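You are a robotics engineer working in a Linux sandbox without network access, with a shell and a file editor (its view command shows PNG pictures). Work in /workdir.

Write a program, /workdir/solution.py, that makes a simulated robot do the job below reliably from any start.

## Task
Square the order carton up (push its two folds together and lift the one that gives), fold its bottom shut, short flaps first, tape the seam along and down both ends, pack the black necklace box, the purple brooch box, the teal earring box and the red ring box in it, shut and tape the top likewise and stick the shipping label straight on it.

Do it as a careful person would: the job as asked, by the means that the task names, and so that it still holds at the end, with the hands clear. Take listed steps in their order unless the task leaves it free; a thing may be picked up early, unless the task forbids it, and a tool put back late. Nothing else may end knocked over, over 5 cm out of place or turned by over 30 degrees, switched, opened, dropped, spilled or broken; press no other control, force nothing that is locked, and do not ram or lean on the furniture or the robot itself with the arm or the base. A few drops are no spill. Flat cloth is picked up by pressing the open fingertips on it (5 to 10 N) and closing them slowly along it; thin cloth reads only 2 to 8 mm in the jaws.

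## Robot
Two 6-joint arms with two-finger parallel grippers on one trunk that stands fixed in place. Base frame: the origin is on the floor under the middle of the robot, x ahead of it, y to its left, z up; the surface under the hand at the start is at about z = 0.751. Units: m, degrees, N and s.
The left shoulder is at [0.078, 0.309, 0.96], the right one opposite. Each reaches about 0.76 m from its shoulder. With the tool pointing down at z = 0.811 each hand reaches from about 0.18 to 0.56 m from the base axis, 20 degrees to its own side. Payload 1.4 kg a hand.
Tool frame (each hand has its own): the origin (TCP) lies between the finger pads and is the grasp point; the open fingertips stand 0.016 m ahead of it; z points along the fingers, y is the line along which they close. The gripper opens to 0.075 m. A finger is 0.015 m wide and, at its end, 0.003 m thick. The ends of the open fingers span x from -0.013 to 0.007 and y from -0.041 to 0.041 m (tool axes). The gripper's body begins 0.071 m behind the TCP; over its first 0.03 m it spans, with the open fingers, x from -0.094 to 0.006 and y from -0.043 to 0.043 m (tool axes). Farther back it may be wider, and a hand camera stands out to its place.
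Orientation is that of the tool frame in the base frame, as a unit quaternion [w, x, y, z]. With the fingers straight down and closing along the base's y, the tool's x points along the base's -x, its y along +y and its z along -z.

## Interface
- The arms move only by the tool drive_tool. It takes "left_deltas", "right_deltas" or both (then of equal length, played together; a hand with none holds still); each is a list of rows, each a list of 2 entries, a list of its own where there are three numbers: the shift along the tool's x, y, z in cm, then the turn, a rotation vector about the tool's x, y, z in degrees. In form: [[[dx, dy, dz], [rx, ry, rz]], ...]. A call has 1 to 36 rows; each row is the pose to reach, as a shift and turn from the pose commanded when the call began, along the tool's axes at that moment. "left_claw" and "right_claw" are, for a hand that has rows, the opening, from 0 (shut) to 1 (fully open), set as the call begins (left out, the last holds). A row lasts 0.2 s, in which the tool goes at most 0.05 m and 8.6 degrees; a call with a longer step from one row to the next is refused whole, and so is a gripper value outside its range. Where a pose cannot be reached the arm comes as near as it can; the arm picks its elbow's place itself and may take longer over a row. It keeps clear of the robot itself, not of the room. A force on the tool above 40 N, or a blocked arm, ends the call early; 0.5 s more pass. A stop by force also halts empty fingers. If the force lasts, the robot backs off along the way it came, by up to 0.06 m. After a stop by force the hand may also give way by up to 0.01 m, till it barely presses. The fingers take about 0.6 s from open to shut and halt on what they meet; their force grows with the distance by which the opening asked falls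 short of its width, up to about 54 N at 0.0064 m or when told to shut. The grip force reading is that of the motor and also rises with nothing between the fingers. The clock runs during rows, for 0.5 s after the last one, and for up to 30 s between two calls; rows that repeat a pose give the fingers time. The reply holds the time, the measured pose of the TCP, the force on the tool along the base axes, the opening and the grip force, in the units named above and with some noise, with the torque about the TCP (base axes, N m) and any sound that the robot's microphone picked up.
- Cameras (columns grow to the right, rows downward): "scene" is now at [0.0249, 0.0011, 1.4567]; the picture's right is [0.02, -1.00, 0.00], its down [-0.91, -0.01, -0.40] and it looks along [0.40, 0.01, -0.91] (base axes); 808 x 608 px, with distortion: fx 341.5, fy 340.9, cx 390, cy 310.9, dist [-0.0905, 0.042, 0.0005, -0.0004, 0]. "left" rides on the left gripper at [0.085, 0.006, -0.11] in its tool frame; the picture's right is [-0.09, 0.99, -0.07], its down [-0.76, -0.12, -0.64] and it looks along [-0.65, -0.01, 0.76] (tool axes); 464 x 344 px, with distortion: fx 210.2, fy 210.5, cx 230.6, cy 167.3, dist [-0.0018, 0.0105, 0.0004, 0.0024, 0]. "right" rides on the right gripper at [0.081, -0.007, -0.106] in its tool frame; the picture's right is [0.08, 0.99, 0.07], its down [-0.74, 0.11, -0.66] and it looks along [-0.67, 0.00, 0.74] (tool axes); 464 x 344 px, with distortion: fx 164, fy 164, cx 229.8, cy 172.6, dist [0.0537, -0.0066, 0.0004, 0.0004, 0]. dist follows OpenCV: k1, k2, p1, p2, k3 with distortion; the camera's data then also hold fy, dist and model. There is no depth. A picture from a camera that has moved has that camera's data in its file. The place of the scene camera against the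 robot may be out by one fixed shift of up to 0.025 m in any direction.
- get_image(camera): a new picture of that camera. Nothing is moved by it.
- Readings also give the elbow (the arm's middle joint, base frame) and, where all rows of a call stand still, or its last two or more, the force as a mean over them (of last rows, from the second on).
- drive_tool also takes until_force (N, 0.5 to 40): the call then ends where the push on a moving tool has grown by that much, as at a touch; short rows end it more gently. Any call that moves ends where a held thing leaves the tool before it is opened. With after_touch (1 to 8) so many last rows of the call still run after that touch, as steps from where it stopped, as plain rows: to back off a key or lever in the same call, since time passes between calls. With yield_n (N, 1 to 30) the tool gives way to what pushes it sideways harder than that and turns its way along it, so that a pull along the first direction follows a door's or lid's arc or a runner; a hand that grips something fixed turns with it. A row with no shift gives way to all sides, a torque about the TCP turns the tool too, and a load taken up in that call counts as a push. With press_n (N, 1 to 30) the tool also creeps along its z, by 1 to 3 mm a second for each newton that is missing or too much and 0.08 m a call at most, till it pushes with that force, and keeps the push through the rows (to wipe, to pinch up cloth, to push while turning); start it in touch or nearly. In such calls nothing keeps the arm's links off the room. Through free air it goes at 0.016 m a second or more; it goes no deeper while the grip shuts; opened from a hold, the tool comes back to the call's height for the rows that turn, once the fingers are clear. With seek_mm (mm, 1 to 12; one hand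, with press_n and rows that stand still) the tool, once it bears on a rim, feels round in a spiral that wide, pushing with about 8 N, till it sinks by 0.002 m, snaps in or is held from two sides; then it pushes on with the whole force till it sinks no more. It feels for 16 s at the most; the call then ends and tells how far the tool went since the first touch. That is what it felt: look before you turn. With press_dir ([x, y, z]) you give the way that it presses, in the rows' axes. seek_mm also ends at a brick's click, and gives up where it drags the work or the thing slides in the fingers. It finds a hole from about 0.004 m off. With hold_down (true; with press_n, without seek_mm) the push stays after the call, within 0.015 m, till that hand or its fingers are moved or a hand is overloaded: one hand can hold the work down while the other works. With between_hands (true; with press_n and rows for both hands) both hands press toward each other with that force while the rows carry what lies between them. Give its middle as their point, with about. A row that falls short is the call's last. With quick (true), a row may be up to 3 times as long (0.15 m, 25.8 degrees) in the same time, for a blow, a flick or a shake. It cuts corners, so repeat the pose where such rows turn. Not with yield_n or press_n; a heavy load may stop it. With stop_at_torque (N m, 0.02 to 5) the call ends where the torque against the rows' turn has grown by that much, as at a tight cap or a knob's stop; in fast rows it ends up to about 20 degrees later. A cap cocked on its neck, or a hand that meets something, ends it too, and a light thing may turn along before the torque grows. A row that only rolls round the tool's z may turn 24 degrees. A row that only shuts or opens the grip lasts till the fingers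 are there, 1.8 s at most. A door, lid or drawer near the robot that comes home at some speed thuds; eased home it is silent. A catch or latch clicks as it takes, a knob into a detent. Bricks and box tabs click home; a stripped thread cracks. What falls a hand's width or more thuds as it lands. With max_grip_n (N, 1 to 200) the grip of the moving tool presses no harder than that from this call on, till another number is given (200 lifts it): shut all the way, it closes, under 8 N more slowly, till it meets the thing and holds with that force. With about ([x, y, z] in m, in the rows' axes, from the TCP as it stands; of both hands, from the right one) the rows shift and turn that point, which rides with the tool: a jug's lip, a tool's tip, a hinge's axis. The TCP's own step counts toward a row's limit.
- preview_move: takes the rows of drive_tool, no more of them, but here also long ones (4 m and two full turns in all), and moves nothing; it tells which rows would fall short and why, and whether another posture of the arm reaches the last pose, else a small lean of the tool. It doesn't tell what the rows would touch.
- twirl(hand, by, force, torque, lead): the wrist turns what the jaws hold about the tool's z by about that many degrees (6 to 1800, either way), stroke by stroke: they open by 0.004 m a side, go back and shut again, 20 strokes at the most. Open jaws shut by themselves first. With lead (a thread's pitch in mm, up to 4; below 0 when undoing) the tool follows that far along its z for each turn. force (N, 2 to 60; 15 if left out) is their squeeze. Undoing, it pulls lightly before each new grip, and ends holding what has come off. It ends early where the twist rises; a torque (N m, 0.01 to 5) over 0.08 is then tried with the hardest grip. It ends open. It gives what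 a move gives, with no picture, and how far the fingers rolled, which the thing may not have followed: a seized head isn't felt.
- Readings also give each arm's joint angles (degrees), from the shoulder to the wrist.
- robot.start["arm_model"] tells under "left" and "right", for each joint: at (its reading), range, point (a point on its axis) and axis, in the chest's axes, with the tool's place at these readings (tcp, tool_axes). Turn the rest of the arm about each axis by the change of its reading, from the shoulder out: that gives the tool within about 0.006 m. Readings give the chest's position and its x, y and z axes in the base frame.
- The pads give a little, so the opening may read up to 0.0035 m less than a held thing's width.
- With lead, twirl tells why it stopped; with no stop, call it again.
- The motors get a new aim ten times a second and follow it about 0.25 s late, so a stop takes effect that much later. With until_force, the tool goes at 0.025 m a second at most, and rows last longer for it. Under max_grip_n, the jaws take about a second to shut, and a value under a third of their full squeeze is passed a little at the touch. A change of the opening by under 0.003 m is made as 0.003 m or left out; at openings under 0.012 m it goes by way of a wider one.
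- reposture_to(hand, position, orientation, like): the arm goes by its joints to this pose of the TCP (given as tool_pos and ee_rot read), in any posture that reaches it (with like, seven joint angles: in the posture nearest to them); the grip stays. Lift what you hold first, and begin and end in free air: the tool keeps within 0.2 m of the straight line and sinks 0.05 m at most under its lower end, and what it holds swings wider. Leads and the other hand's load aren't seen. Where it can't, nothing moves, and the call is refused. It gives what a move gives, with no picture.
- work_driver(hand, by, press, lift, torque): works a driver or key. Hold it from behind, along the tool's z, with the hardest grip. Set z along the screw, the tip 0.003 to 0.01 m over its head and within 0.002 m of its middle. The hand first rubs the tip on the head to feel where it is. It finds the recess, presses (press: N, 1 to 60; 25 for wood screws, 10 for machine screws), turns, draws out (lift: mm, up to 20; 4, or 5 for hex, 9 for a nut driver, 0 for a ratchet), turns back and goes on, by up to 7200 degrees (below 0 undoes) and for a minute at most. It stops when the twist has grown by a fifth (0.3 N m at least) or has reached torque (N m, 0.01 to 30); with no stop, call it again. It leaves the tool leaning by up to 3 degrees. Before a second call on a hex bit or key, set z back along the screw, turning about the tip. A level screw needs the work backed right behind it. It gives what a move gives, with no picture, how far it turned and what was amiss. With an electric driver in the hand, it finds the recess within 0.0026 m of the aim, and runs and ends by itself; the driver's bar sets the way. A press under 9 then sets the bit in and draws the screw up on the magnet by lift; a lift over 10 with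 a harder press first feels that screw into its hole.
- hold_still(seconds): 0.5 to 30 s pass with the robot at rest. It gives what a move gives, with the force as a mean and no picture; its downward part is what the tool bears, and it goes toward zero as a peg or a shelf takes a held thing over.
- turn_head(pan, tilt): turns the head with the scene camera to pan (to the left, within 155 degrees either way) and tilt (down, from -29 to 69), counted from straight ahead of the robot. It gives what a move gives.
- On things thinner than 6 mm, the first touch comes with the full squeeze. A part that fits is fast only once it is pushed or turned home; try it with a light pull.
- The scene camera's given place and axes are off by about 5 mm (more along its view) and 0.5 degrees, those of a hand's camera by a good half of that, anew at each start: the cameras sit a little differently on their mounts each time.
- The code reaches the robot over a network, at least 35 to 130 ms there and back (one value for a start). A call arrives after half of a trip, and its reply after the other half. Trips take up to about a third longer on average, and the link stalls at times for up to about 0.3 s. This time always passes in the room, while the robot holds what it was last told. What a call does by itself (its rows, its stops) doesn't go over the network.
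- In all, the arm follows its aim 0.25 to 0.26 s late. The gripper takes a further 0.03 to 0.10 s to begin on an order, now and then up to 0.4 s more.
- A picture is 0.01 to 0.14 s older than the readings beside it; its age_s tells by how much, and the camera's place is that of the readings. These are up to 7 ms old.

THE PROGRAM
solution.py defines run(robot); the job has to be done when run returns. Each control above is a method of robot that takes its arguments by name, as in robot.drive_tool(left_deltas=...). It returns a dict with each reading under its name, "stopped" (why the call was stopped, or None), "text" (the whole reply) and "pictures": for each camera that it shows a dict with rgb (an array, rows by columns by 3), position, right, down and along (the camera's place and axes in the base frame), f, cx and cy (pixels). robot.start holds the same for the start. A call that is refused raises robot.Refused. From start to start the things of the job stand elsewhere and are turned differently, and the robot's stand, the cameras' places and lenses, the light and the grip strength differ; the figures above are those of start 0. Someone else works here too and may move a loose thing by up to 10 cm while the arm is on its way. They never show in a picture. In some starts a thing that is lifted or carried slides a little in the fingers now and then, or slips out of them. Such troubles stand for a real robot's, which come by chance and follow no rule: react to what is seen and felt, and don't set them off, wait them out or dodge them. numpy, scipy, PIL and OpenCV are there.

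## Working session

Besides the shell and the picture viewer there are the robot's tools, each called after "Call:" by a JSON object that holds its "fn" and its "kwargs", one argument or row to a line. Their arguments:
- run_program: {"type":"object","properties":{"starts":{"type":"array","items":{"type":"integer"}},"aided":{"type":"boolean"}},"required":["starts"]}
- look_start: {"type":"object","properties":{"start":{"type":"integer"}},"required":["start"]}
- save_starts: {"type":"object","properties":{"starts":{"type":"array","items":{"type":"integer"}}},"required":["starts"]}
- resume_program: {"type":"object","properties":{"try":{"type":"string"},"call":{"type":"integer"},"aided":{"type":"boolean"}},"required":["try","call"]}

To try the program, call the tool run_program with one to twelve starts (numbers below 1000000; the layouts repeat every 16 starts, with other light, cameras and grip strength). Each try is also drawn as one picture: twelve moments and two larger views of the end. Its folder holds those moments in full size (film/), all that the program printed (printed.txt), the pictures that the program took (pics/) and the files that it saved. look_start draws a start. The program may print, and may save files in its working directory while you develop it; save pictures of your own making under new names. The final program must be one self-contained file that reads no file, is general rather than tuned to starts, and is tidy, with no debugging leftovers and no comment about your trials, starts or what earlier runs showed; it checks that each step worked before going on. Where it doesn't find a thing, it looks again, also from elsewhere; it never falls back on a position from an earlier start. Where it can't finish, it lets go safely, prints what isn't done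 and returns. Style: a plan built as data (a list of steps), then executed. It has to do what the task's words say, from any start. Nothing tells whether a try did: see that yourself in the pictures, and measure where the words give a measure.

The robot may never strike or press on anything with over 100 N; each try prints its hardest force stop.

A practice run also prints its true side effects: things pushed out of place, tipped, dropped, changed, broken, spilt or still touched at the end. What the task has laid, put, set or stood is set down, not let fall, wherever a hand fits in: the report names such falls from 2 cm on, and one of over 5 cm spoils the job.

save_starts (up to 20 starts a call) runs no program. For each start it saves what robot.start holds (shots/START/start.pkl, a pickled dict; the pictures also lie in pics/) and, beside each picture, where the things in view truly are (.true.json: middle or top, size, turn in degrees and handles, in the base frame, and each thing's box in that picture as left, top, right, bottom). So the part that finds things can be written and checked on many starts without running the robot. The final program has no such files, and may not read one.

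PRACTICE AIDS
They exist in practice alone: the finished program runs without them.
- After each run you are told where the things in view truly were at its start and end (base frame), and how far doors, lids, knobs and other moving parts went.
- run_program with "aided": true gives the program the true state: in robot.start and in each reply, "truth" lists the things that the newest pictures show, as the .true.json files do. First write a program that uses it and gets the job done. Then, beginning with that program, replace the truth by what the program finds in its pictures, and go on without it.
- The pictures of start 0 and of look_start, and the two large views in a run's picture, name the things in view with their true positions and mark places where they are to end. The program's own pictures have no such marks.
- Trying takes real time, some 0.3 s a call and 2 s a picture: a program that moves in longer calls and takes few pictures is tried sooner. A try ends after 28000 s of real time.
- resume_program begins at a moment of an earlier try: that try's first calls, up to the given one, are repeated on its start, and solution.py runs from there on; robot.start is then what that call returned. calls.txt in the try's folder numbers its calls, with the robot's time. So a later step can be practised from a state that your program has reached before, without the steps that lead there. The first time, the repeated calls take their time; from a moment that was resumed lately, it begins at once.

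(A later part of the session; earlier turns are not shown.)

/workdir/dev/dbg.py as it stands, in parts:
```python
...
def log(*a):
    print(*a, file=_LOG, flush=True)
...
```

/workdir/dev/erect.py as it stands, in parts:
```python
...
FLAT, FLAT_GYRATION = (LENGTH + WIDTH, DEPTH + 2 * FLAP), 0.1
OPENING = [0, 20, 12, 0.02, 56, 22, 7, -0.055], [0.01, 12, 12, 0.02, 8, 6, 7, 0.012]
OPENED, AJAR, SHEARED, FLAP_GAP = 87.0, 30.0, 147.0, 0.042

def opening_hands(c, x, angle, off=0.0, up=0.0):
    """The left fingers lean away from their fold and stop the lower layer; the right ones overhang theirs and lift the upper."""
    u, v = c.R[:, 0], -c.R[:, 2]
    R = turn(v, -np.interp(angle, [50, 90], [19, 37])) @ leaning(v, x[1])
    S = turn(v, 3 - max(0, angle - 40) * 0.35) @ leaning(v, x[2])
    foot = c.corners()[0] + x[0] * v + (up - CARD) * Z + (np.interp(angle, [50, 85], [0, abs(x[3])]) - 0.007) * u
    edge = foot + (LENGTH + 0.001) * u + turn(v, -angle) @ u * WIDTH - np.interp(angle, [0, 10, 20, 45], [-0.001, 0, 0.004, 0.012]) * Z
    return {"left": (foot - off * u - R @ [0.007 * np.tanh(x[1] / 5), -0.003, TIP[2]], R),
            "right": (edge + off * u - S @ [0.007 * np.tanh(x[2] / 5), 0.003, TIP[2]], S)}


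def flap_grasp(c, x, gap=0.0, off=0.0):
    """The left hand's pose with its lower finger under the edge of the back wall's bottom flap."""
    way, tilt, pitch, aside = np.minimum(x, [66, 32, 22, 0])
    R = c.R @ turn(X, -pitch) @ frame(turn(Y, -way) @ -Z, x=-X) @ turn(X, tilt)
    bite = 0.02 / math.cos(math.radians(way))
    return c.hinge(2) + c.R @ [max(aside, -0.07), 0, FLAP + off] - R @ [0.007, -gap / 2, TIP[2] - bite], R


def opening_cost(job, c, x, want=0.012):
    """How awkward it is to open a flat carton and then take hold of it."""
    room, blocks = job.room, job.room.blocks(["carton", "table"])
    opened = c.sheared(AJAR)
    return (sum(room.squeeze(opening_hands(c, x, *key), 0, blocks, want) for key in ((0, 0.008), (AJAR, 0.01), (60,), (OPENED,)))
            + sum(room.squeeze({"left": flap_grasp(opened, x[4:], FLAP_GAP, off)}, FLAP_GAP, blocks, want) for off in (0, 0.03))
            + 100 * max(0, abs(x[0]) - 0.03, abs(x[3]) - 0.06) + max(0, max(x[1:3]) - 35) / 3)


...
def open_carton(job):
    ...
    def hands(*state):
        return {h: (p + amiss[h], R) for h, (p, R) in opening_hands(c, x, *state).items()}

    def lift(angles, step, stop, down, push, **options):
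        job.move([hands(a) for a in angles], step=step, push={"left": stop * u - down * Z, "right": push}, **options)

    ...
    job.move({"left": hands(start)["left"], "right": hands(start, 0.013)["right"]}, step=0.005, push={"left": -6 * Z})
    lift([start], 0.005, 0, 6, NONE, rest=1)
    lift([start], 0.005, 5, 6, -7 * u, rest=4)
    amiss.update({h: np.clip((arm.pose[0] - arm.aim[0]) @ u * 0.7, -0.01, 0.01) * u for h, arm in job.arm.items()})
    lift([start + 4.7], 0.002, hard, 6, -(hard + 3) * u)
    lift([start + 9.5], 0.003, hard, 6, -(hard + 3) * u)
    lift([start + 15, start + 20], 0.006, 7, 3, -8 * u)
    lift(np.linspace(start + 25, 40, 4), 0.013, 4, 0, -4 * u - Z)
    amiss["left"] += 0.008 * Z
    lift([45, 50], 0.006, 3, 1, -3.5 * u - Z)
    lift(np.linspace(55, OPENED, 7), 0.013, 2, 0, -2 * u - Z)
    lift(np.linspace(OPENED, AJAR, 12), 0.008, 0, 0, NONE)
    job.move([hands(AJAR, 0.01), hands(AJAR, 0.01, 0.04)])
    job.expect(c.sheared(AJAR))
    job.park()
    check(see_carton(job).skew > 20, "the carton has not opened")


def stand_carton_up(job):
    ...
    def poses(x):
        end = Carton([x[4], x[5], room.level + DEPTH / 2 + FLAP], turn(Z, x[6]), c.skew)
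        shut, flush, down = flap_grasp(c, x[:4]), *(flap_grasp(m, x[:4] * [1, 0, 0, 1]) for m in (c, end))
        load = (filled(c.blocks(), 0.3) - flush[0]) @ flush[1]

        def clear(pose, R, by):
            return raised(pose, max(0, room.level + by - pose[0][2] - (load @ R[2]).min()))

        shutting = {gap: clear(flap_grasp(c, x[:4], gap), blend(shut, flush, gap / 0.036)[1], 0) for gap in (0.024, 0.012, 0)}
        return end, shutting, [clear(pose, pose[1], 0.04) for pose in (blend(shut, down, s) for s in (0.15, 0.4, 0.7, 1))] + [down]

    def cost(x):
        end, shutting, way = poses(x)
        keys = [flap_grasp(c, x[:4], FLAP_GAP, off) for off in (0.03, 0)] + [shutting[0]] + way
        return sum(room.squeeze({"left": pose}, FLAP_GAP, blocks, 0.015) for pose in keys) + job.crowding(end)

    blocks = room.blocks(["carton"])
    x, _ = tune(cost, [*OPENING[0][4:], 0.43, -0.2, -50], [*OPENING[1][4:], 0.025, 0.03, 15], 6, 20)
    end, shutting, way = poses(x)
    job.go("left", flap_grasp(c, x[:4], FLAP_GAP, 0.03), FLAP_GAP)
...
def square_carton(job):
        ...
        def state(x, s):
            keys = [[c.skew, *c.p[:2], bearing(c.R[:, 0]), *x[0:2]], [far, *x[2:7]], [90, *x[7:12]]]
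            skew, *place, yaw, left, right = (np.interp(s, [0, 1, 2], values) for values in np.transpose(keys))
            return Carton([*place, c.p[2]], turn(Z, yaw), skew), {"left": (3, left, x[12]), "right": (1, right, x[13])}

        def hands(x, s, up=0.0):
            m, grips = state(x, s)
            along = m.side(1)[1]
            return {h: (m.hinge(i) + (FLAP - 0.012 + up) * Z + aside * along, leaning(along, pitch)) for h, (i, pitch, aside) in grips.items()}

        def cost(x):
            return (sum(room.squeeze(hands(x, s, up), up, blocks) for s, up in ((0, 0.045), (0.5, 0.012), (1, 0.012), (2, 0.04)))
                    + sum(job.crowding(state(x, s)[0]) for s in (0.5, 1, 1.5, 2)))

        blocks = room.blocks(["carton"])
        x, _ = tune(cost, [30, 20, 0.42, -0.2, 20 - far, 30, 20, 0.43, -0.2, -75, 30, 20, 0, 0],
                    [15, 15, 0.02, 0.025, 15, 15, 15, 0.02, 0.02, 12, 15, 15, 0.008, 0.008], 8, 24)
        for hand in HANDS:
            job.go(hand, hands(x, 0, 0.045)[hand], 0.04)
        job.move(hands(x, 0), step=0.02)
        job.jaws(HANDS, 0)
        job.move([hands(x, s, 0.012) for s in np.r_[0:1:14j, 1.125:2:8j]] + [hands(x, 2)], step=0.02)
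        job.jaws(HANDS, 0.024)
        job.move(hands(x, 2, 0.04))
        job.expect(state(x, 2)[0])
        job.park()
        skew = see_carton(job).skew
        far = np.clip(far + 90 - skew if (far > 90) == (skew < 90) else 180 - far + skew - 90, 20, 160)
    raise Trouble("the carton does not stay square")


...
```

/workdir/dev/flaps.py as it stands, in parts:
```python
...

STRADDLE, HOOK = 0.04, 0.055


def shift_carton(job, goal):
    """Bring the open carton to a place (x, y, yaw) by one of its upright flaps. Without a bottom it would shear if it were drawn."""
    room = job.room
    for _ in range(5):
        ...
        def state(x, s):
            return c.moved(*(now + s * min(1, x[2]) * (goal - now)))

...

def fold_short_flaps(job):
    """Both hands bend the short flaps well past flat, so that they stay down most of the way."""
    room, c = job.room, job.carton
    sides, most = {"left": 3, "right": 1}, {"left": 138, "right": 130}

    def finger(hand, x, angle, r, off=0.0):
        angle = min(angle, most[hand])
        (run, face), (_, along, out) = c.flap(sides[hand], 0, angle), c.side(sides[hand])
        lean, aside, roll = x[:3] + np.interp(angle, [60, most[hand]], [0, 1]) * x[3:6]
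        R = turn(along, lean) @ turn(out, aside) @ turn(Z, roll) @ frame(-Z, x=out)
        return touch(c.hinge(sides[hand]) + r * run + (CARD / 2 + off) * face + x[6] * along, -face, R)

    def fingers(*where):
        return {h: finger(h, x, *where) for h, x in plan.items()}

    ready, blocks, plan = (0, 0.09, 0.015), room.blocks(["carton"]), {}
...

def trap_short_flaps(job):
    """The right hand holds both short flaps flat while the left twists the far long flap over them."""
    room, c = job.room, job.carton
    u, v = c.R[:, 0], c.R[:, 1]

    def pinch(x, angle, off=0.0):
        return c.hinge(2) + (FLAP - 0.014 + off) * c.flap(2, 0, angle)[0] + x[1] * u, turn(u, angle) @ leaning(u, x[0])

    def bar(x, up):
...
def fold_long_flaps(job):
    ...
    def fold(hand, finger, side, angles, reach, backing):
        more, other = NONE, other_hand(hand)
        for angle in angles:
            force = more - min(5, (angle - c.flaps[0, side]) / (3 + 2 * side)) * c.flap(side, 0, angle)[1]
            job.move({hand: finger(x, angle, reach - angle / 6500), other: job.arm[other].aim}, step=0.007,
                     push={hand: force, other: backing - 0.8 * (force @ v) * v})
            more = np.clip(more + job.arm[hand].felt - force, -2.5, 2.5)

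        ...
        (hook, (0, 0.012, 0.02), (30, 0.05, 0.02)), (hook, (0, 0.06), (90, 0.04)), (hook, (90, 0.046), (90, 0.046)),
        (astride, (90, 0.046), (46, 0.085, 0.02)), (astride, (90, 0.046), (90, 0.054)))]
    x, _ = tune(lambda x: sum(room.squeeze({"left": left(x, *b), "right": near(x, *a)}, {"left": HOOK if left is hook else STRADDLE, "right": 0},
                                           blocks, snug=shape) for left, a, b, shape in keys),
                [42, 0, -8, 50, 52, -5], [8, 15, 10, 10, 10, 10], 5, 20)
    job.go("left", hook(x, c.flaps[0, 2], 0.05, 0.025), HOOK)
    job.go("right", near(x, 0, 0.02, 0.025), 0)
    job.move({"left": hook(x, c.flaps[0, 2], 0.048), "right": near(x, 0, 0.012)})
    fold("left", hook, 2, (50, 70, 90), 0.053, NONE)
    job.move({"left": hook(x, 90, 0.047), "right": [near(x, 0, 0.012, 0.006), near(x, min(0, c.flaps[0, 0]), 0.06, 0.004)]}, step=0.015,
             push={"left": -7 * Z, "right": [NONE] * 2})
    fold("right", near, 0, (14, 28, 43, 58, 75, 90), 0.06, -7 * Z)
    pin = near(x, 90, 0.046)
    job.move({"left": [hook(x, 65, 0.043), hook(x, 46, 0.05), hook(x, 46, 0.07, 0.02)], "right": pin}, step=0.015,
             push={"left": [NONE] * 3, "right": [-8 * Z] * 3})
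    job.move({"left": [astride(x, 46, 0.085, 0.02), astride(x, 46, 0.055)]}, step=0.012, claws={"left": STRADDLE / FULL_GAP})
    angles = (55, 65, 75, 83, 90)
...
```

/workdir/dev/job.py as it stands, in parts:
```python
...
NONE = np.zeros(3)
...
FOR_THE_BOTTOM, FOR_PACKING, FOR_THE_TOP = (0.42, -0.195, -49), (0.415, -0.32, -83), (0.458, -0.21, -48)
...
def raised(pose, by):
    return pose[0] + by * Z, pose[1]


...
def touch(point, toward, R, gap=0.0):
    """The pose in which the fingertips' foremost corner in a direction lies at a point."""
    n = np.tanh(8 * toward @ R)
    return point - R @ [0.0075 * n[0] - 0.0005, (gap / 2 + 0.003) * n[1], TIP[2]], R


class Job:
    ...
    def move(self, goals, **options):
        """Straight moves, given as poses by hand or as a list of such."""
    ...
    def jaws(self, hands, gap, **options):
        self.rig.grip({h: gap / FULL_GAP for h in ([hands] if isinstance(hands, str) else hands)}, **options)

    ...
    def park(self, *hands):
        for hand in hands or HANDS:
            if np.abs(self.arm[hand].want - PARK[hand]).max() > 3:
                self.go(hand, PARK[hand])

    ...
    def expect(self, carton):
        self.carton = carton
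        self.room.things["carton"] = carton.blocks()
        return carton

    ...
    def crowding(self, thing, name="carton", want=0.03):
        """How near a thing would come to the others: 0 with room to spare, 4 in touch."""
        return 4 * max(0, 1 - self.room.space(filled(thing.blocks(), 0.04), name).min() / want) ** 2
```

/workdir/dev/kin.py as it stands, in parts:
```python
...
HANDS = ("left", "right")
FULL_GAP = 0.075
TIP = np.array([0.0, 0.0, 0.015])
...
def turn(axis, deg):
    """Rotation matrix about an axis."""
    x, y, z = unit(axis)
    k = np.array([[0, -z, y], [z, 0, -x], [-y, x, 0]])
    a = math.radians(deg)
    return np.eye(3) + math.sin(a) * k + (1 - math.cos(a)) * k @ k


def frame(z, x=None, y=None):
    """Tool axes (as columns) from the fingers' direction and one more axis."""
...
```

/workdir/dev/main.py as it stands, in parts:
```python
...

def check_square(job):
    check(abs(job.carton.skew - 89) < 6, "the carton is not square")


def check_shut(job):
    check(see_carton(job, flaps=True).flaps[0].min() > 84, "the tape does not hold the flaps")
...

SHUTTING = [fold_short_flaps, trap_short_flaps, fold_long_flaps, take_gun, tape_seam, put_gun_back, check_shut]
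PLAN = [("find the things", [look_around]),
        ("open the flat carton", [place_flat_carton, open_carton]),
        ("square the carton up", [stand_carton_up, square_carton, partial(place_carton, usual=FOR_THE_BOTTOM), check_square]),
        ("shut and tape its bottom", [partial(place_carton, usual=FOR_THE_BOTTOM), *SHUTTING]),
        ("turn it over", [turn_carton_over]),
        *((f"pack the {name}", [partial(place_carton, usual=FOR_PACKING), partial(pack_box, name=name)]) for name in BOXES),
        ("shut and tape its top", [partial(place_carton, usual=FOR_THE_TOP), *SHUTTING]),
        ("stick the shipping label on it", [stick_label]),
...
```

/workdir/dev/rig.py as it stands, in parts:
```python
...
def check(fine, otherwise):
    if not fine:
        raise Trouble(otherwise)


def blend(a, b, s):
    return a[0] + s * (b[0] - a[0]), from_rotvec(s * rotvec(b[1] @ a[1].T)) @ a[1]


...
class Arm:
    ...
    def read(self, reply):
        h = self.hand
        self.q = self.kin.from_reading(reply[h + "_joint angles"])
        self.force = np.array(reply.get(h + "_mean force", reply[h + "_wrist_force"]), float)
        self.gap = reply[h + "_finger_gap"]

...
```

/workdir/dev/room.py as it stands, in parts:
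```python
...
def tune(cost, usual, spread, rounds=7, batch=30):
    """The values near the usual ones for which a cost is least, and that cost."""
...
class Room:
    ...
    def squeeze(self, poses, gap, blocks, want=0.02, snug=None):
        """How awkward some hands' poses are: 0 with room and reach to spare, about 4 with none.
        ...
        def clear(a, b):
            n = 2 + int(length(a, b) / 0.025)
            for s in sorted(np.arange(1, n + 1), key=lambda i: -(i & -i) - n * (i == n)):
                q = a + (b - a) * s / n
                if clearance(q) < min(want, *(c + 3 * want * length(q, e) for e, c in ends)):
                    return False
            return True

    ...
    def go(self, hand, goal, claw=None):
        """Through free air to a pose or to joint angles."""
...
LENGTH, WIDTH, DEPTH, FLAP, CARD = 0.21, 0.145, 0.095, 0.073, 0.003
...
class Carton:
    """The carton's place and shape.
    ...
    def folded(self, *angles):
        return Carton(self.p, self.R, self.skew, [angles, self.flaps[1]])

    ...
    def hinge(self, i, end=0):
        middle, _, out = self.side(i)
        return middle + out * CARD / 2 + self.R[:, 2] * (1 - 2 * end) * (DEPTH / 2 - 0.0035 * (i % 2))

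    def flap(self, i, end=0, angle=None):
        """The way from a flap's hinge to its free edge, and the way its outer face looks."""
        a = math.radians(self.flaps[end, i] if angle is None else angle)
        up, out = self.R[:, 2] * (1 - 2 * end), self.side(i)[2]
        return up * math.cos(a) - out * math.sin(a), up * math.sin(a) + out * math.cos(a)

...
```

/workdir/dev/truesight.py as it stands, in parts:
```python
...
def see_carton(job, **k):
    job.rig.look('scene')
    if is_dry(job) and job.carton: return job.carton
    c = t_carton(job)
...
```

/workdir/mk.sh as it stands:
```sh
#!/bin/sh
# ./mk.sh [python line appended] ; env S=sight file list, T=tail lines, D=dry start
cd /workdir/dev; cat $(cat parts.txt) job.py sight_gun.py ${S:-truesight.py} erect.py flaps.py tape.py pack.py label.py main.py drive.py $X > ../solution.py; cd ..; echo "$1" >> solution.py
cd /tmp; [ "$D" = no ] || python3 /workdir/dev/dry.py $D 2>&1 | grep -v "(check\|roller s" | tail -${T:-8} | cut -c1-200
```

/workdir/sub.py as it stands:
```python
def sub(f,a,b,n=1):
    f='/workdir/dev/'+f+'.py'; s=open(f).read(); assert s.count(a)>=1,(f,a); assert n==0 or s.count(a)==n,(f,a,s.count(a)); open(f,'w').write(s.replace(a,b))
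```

```bash
cd /workdir && cat > /tmp/e.py <<'EOF'
from sub import sub
sub('erect', '''(np.interp(angle, [50, 85], [0, abs(x[3])]) - 0.007) * u
    edge = foot + (LENGTH + 0.001) * u + turn(v, -angle) @ u * WIDTH - np.interp(angle, [0, 10, 20, 45], [-0.001, 0, 0.004, 0.012]) * Z
    return {"left": (foot - off * u - R''', '''(np.interp(angle, [54, 85], [0, abs(x[3])]) - 0.007) * u
    wall = turn(v, -angle) @ u
    edge = foot + (LENGTH + 0.001) * u + WIDTH * wall - np.interp(angle, [0, 10, 20, 45], [-0.001, 0, 0.004, 0.012]) * Z
    return {"left": (foot + np.interp(angle, [40, 52], [0, 0.025]) * wall - off * u - R''')
sub('erect', '''    amiss["left"] += 0.008 * Z
    lift([45, 50], 0.006, 3, 1, -3.5 * u - Z)
    lift(np.linspace(55, OPENED, 7), 0.013, 2, 0, -2 * u - Z)''', '''    lift(np.linspace(45, OPENED, 9), 0.012, 2.5, 0, -2.5 * u - Z)''')
sub('erect', '''def flap_grasp(c, x, gap=0.0, off=0.0):
    """The left hand's pose with its lower finger under the edge of the back wall's bottom flap."""
    way, tilt, pitch, aside = np.minimum(x, [66, 32, 22, 0])
    R = c.R @ turn(X, -pitch) @ frame(turn(Y, -way) @ -Z, x=-X) @ turn(X, tilt)
    bite = 0.02 / math.cos(math.radians(way))
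    return c.hinge(2) + c.R @ [max(aside, -0.07), 0, FLAP + off] - R @ [0.007, -gap / 2, TIP[2] - bite], R
''', '''def flap_grasp(c, x, up=0.0, off=0.0):
    """The left hand's pose with the back wall's bottom flap between its fingers."""
    way, tilt, pitch, aside = np.minimum(x, [64, 30, 22, 0])
    R = c.R @ turn(X, -pitch) @ frame(turn(Y, -way) @ -Z, x=-X) @ turn(X, tilt)
    bite = 0.024 / math.cos(math.radians(way))
    return c.hinge(2) + c.R @ [max(aside, -0.07), 0, FLAP + off] - R @ [0.007, -up, TIP[2] - bite], R
''')
sub('erect', '''flap_grasp(opened, x[4:], FLAP_GAP, off)''', '''flap_grasp(opened, x[4:], 0.012, off)''')
sub('erect', '''        shutting = {gap: clear(flap_grasp(c, x[:4], gap), blend(shut, flush, gap / 0.036)[1], 0) for gap in (0.024, 0.012, 0)}
        return end, shutting, [clear(pose, pose[1], 0.04) for pose in (blend(shut, down, s) for s in (0.15, 0.4, 0.7, 1))] + [down]

    def cost(x):
        end, shutting, way = poses(x)
        keys = [flap_grasp(c, x[:4], FLAP_GAP, off) for off in (0.03, 0)] + [shutting[0]] + way
        return sum(room.squeeze({"left": pose}, FLAP_GAP, blocks, 0.015) for pose in keys) + job.crowding(end)
''', '''        return end, [flap_grasp(c, x[:4], 0.012, off) for off in (0.035, 0)] + [clear(blend(shut, down, s)) for s in (0.1, 0.4, 0.7, 1)] + [down]

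    def cost(x):
        end, way = poses(x)
        return sum(room.squeeze({"left": pose}, FLAP_GAP, blocks, 0.015) for pose in way) + job.crowding(end)
''')
sub('erect', '''        def clear(pose, R, by):
            return raised(pose, max(0, room.level + by - pose[0][2] - (load @ R[2]).min()))''', '''        def clear(pose):
            return raised(pose, max(0, room.level + 0.04 - pose[0][2] - (load @ pose[1][2]).min()))''')
sub('erect', '''    end, shutting, way = poses(x)
    job.go("left", flap_grasp(c, x[:4], FLAP_GAP, 0.03), FLAP_GAP)
    job.move({"left": flap_grasp(c, x[:4], FLAP_GAP)}, step=0.01)
    for gap, pose in shutting.items():
        job.move({"left": pose}, step=0.01, claws={"left": gap / FULL_GAP})
    job.move({"left": way[:-1]})
''', '''    end, way = poses(x)
    log('   grasp', x)
    job.go("left", way[0], FLAP_GAP)
    job.move({"left": way[1]}, step=0.01)
    job.jaws("left", 0)
    job.move({"left": way[2:-1]})
''')
sub('erect', '''OPENING = [0, 20, 12, 0.02, 56, 22, 7, -0.055], [0.01, 12, 12, 0.02, 8, 6, 7, 0.012]''', '''OPENING = [0, 20, 12, 0.02, 56, 18, 5, -0.055], [0.01, 12, 12, 0.02, 8, 6, 5, 0.012]''')
sub('erect', '87.0, 30.0, 147.0, 0.042', '87.0, 30.0, 151.0, 0.042')
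sub('erect', '''            return Carton([*place, c.p[2]], turn(Z, yaw), skew), {"left": (3, left, x[12]), "right": (1, right, x[13])}
''', '''            return Carton([*place, c.p[2]], turn(Z, yaw), skew), {"left": (3, x[14] + left, x[12]), "right": (1, x[15] + right, x[13])}
''')
sub('erect', '''                    + sum(job.crowding(state(x, s)[0]) for s in (0.5, 1, 1.5, 2)))
''', '''                    + sum(room.squeeze(short_fingers(state(x, 2)[0], TUCKING, angle), 0, blocks) for angle in (0, 160))
                    + sum(job.crowding(state(x, s)[0]) for s in (0.5, 1, 1.5, 2)))
''')
sub('erect', '''        x, _ = tune(cost, [30, 20, 0.42, -0.2, 20 - far, 30, 20, 0.43, -0.2, -75, 30, 20, 0, 0],
                    [15, 15, 0.02, 0.025, 15, 15, 15, 0.02, 0.02, 12, 15, 15, 0.008, 0.008], 8, 24)
''', '''        x, _ = tune(cost, [0, 0, 0.41, -0.19, 20 - far, 0, 0, 0.4, -0.18, -88, 0, 0, 0, 0, 30, 20],
                    [6, 6, 0.02, 0.025, 15, 6, 6, 0.012, 0.02, 10, 6, 6, 0.008, 0.008, 10, 10], 9, 24)
        log('   square', x)
''')
sub('erect', '''        job.move([hands(x, s, 0.012) for s in np.r_[0:1:14j, 1.125:2:8j]] + [hands(x, 2)], step=0.02)
''', '''        job.move([hands(x, s, 0.012) for s in np.linspace(0, 1, 14)], step=0.02)
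        job.move([hands(x, s, 0.012) for s in np.linspace(1, 2, 9)[1:]] + [hands(x, 2)], step=0.02)
''')
s = open('dev/flaps.py').read()
a, b = s.index('def fold_short_flaps'), s.index('def trap_short_flaps')
s = s[:a] + '''def short_fingers(c, plan, angle, r=0.05, off=0.0):
    """The hands' poses with a fingertip on each short flap."""
    poses = {}
    for hand, (side, most, x) in plan.items():
        (run, face), (_, along, out) = c.flap(side, 0, min(angle, most)), c.side(side)
        lean, aside, roll = x[:3] + np.interp(angle, [most - 78, most], [0, 1]) * np.array(x[3:6])
        R = turn(along, lean) @ turn(out, aside) @ turn(Z, roll) @ frame(-Z, x=out)
        poses[hand] = touch(c.hinge(side) + r * run + (CARD / 2 + off) * face + x[6] * along, -face, R)
    return poses


def fold_short_flaps(job, usual):
    """Both hands bend the short flaps well past flat, so that they stay down."""
    room, c, plan = job.room, job.carton, dict(usual)
    if c.flaps[0, 1::2].min() > 76:
        return
    deepest, ready, blocks = usual["left"][1], (0, 0.09, 0.015), room.blocks(["carton"])
    keys = [(k, c.folded(0, k[0], 0, k[0]).blocks()) for k in (ready, (0, 0.058), (90,), (deepest - 8,))]
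    for hand, (side, most, x) in usual.items():
        x, _ = tune(lambda x: sum(room.squeeze(short_fingers(c, {**plan, hand: (side, most, x)}, *k), 0, blocks, snug=b) for k, b in keys),
                    x, [6, 8, 12, 5, 6, 8, 0.01], 6, 20)
        plan[hand] = side, most, x
    fingers = partial(short_fingers, c, plan)
    for hand in HANDS:
        job.go(hand, fingers(*ready)[hand], 0)
    job.move([fingers(0, 0.058, 0.015), fingers(0, 0.058)], step=0.02)
    angles = np.r_[8:46:7.5, 55:deepest:9, deepest]
    job.move([fingers(a, np.interp(a, [0, 90], [0.058, 0.05])) for a in angles], step=0.02,
             push={h: [-c.flap(side, 0, a)[1] * np.interp(a, [0, 40, 140, 170], [0.5, 3.5, 3.5, 7]) for a in angles] for h, (side, _, _) in plan.items()})
    job.move(fingers(deepest - 18), push={h: NONE for h in HANDS})
    job.move([fingers(a) for a in range(deepest - 38, 39, -20)] + [fingers(*ready)], step=0.02)
    job.expect(c.folded(0, deepest - 67, 0, deepest - 67))
    job.park()
    check(see_carton(job, flaps=True).flaps[0, 1::2].min() > 52, "a short flap has not stayed down")


''' + s[b:]
open('dev/flaps.py', 'w').write(s)
sub('flaps', '''STRADDLE, HOOK = 0.04, 0.055
''', '''STRADDLE, HOOK = 0.04, 0.055

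# For each hand: its short flap, how far it bends it, and its usual lean. An empty carton has room for more than a full one.
TUCKING = {"left": (3, 170, [14, -20, 90, -20, 8, 0, 0.008]), "right": (1, 170, [14, 20, -90, -20, -8, 0, -0.008])}
BENDING = {"left": (3, 138, [38, 0, 0, -5, 0, 0, 0]), "right": (1, 130, [18, 22, -60, -5, -5, 0, 0])}
''')
sub('flaps', '''    room, c = job.room, job.carton
    u, v = c.R[:, 0], c.R[:, 1]

    def pinch(''', '''    room, c = job.room, job.carton
    if c.flaps[0, 1::2].min() > 82:
        return
    u, v = c.R[:, 0], c.R[:, 1]

    def pinch(''')
sub('flaps', '''    fold("left", hook, 2, (50, 70, 90), 0.053, NONE)''', '''    fold("left", hook, 2, [a for a in (16, 32, 50, 70, 90) if a > min(c.flaps[0, 2] + 8, 80)], 0.053, NONE)''')
sub('main', '''SHUTTING = [fold_short_flaps, trap''', '''SHUTTING = [trap''')
sub('main', '''[stand_carton_up, square_carton, partial(place_carton, usual=FOR_THE_BOTTOM), check_square]),''', '''[stand_carton_up, square_carton]),''')
sub('main', '''[partial(place_carton, usual=FOR_THE_BOTTOM), *SHUTTING]''', '''[partial(fold_short_flaps, usual=TUCKING), partial(place_carton, usual=FOR_THE_BOTTOM), *SHUTTING]''')
sub('main', '''[partial(place_carton, usual=FOR_THE_TOP), *SHUTTING]''', '''[partial(place_carton, usual=FOR_THE_TOP), partial(fold_short_flaps, usual=BENDING), *SHUTTING]''')
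sub('main', '''def check_square(job):
    check(abs(job.carton.skew - 89) < 6, "the carton is not square")


''', '')
EOF
PYTHONPATH=. python3 /tmp/e.py && cat dryall.sh; for d in 3 5 2 11; do V=1 D=$d T=40 ./mk.sh "UNTIL=(3,2)" | grep -v "place_flat\|CHECK\|push" | cut -c1-170; done
```

```text
#!/bin/sh
cd /tmp; echo ${1:-$(seq 0 15)} | tr ' ' '\n' | OMP_NUM_THREADS=1 xargs -P2 -I{} sh -c 'python3 /workdir/dev/dry.py {} > /tmp/dry{}.txt 2>&1'
for n in ${1:-$(seq 0 15)}; do echo "== $n"; grep -v "(check\|roller s\|packed\|   by.* 0\.[0-9]$\|dry ok\|ALL DONE" /tmp/dry$n.txt | awk '/^>>/{s=$2"."$3; next}{print s, $0}' | cut -c1-${W:-170}; done
  tune opening_plan [0 24 24 0.016 51 26 11 -0.047] 0.0 
>> 1 1 open_carton
  tune opening_plan [0 24 24 0.016 51 26 11 -0.047] 0.0 
>> 2 0 stand_carton_up
  tune stand_carton_up [58 28 8 -0.065 0.428 -0.201 -60] 0.0 
   grasp [ 58.417  28.382   7.86   -0.065   0.428  -0.201 -59.58 ]
>> 2 1 square_carton
  tune square_carton [-3 -2 0.405 -0.173 -144 16 12 0.397 -0.15 -94 -5 2 0.009 -0.007 46 30] 2.9 5:arms4
   square [  -3.268   -2.478    0.405   -0.173 -143.589   15.729   11.971    0.397   -0.15   -94.165   -5.025    1.8      0.009   -0.007   45.919   30.204]
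>> 3 0 fold_short_flaps
  tune fold_short_flaps [26 -21 90 -9 14 -3 0.02] 14.6 3:lsnug-0@44,rsnug-11@137
  tune fold_short_flaps [13 13 -93 -12 -18 2 -0.015] 2.4 3:lsnug-0@44,rsnug1@64
>> 3 1 place_carton
  tune <genexpr> [55 0 1] 0.0 
  tune <genexpr> [65 0 1] 0.0 
  tune <genexpr> [0.873 0.009 0.967] 5.8 1:rm2 2:rm8 3:rm3
   by left 0 1 [55.   0.   1.1] 0.0
dry ok: 55 calls, 101 s
  tune opening_plan [-0.014 25 36 0.029 61 4 8 -0.084] 51.0 0:r>gun-3 4:lm-11 5:lm-11
  tune opening_place [0.488 -0.313 -86] 5.0 0:l>teal 15,r>gun9 1:l>teal 14 5:l>robot10
  tune opening_place [0.489 -0.319 -92 -0.01 25 30 0.02 61 15 8 -0.061] 1.2 
   goal [  0.491  -0.333 -74.909] [  0.489  -0.319 -92.248]
  tune opening_plan [-0.004 24 13 0.029 55 21 6 -0.054] 0.0 
>> 1 1 open_carton
  tune opening_plan [-0.004 24 13 0.029 55 21 6 -0.054] 0.0 
   WATCH r>gun8@1484
>> 2 0 stand_carton_up
  tune stand_carton_up [59 21 6 -0.053 0.418 -0.19 -41] 0.0 
   grasp [ 59.36   20.584   5.826  -0.053   0.418  -0.19  -40.903]
>> 2 1 square_carton
  tune square_carton [3 3 0.382 -0.187 -156 10 6 0.396 -0.131 -91 -6 10 0.011 -0.005 54 23] 22.4 5:arms3
   square [   3.451    3.365    0.382   -0.187 -155.576    9.833    5.918    0.396   -0.131  -90.799   -6.03    10.058    0.011   -0.005   53.662   22.784]
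>> 3 0 fold_short_flaps
  tune fold_short_flaps [24 -19 86 -11 17 0.287 0.027] 14.7 3:lsnug-1@44,rsnug-11@137
  tune fold_short_flaps [28 20 -85 -12 -14 -11 -0.02] 1.3 3:lsnug-1@44,rsnug-1@44
>> 3 1 place_carton
  tune <genexpr> [75 0 1] 0.0 
  tune <genexpr> [75 0 1] 0.0 
  tune <genexpr> [-0.042 0.007 1] 6.2 1:rm1 2:rm8 3:rm3
   by left 0 1 [75.   0.   1.1] 0.0
dry ok: 60 calls, 112 s
  tune opening_plan [-0.009 9 9 0.03 67 1 1 -0.08] 3714.8 0:lm-33,rm-54 1:lm-33,rm-47 2:lm-32,rm6 3:lm-32 4:lm-211 5:lm-244
  tune opening_place [0.487 -0.317 -86] 19.9 0:l>label0,r>gun11 1:l>label0 2:l>feede11 3:l>label1 5:l>robot8
  tune opening_place [0.497 -0.327 -88 -0.037 26 16 0.058 55 19 6 -0.064] 10.5 0:l>label7,r>gun2 1:l>teal 7
   goal [  0.469  -0.28  -13.94 ] [  0.497  -0.327 -87.922]
  tune opening_plan [0.011 16 38 -0.019 67 2 9 -0.081] 1559.6 0:lm-21,rm2 1:lm-21,rm8 2:lm-19 3:lm-21 4:lm-132 5:lm-159
  tune opening_plan [0.003 4 15 0.052 70 8 7 -0.077] 594.3 0:l>robot-1 1:l>robot-3 4:lm-79 5:lm-98
  tune opening_plan [0.009 3 6 0.011 73 12 8 -0.084] 59.1 0:rm8,r>gun3 1:rm8 4:lm-14 5:lm-15
  tune opening_plan [-0.018 35 11 0.051 56 22 3 -0.064] 10.3 0:r>gun-6 4:lm7
  tune opening_plan [0.011 37 11 0.046 63 20 9 -0.057] 7.0 0:l>label2 1:l>label2 4:lm7
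   WATCH r>teal 7@1457
>> 1 1 open_carton
  tune opening_plan [0.011 37 11 0.046 63 20 9 -0.057] 7.0 0:l>label2 1:l>label2 4:lm7
   WATCH l>teal 9@1494 l>label1@1480 l>feede5@1490
>> 2 0 stand_carton_up
  tune stand_carton_up [62 20 -0.009 -0.063 0.406 -0.205 -46] 0.0 
   grasp [ 61.571  19.877  -0.009  -0.063   0.406  -0.205 -46.174]
>> 2 1 square_carton
  tune square_carton [-2 -0.977 0.382 -0.199 -163 13 34 0.384 -0.159 -94 -10 2 0.008 -0.005 53 30] 19.9 5:lm8,arms3
   square [  -2.482   -0.977    0.382   -0.199 -163.087   12.672   33.667    0.384   -0.159  -93.995  -10.214    2.292    0.008   -0.005   52.795   30.225]
>> 3 0 fold_short_flaps
  tune fold_short_flaps [24 -19 86 -11 17 0.286 0.027] 14.7 3:lsnug-1@44,rsnug-11@137
  tune fold_short_flaps [28 20 -85 -12 -14 -11 -0.02] 1.3 3:lsnug-1@44,rsnug-1@44
>> 3 1 place_carton
  tune <genexpr> [75 0 1] 0.0 
  tune <genexpr> [75 0 1] 0.0 
  tune <genexpr> [2 0.024 1] 7.0 1:rm1 3:rm1
   by left 0 1 [75.   0.   1.1] 0.0
dry ok: 80 calls, 151 s
  tune opening_plan [-0.021 39 20 0.061 68 4 2 -0.039] 13.5 0:l>feede-2 1:l>feede-2 2:l>label6
  tune opening_place [0.491 -0.163 -95] 3.6 1:l>teal 17 5:l>robot12
  tune opening_place [0.491 -0.165 -95 -0.002 22 15 0.023 63 19 8 -0.058] 1.7 
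   goal [   0.478   -0.131 -134.999] [  0.491  -0.165 -94.674]
  tune opening_plan [-0.005 20 13 0.027 56 20 3 -0.052] 0.0 
>> 1 1 open_carton
  tune opening_plan [-0.005 20 13 0.027 56 20 3 -0.052] 0.0 
>> 2 0 stand_carton_up
  tune stand_carton_up [57 15 6 -0.055 0.426 -0.19 -40] 0.0 
   grasp [ 56.885  15.042   5.768  -0.055   0.426  -0.19  -39.99 ]
>> 2 1 square_carton
  tune square_carton [-4 -3 0.404 -0.131 -141 -0.591 1 0.403 -0.129 -82 -7 -3 -0.009 -0.014 51 29] 6.5 5:arms-6
   square [  -3.554   -3.281    0.404   -0.131 -140.68    -0.591    1.189    0.403   -0.129  -81.965   -7.177   -2.935   -0.009   -0.014   50.822   29.099]
>> 3 0 fold_short_flaps
  tune fold_short_flaps [28 -23 89 -14 10 -6 0.016] 14.9 3:lsnug-1@44,rsnug-11@137
  tune fold_short_flaps [28 20 -85 -12 -14 -11 -0.02] 1.5 3:lsnug-1@44,rsnug-1@44
>> 3 1 place_carton
  tune <genexpr> [55 0 1] 0.0 
  tune <genexpr> [55 0 1] 0.0 
  tune <genexpr> [2 -0.003 1] 7.3 1:rm0 3:rm1
   by left 0 1 [55.   0.   1.1] 0.0
dry ok: 60 calls, 115 s
```

```bash
cd /workdir && cat > /tmp/e.py <<'EOF'
from sub import sub
sub('flaps', '''(3, 170, [14, -20, 90, -20, 8, 0, 0.008]), "right": (1, 170, [14, 20, -90, -20, -8, 0, -0.008])}''', '''(3, 162, [14, -16, 90, -15, 9, 0, 0.028]), "right": (1, 162, [14, 10, -90, -15, -6, 0, -0.028])}''')
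sub('flaps', '''(90,), (deepest - 8,))]''', '''(90,), (130,))]''')
sub('flaps', '''np.interp(a, [0, 40, 140, 170], [0.5, 3.5, 3.5, 7])''', '''np.interp(a, [0, 40, 140, 162], [0.5, 3.5, 3.5, 6])''')
sub('flaps', '''[6, 8, 12, 5, 6, 8, 0.01]''', '''[3, 8, 12, 2, 5, 8, 0.008]''')
EOF
PYTHONPATH=. python3 /tmp/e.py;  for d in 3 5 2 10; do V=1 D=$d T=40 ./mk.sh "UNTIL=(3,1)" | grep "tune square\|tune fold_sh\|WATCH" | cut -c1-170; done
```

```text
  tune square_carton [-8 -2 0.418 -0.166 -145 7 4 0.401 -0.143 -98 -8 -2 0.008 0.002 55 35] 0.4 
  tune fold_short_flaps [14 -14 93 -14 9 4 0.028] 0.0 
  tune fold_short_flaps [14 10 -90 -15 -6 0 -0.028] 0.0 
   WATCH r>gun8@1484
  tune square_carton [-2 5 0.487 -0.209 -159 14 3 0.389 -0.117 -93 -6 -2 0.017 -0.011 76 37] 14.3 5:arms16
  tune fold_short_flaps [15 -11 97 -15 5 8 0.028] 0.0 
  tune fold_short_flaps [14 10 -90 -15 -6 0 -0.028] 0.0 
   WATCH r>teal 7@1457
   WATCH l>teal 9@1494 l>label1@1480 l>feede5@1490
  tune square_carton [-5 0.161 0.355 -0.215 -151 4 -7 0.394 -0.158 -88 -14 3 0.008 -0.009 61 40] 16.3 5:arms7
  tune fold_short_flaps [18 -14 98 -16 7 0.242 0.027] 0.2 
  tune fold_short_flaps [15 13 -90 -15 -6 -0.25 -0.027] 0.0 
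   WATCH r>gun6@1484
  tune square_carton [-0.302 0.232 0.394 -0.203 -157 2 -5 0.382 -0.173 -91 5 -3 -0.001 0.007 61 40] 6.6 2:lm9,arms15 5:lm5,arms9
  tune fold_short_flaps [17 -17 97 -14 12 -3 0.026] 0.0 
  tune fold_short_flaps [14 10 -90 -15 -6 0 -0.028] 0.0 
```

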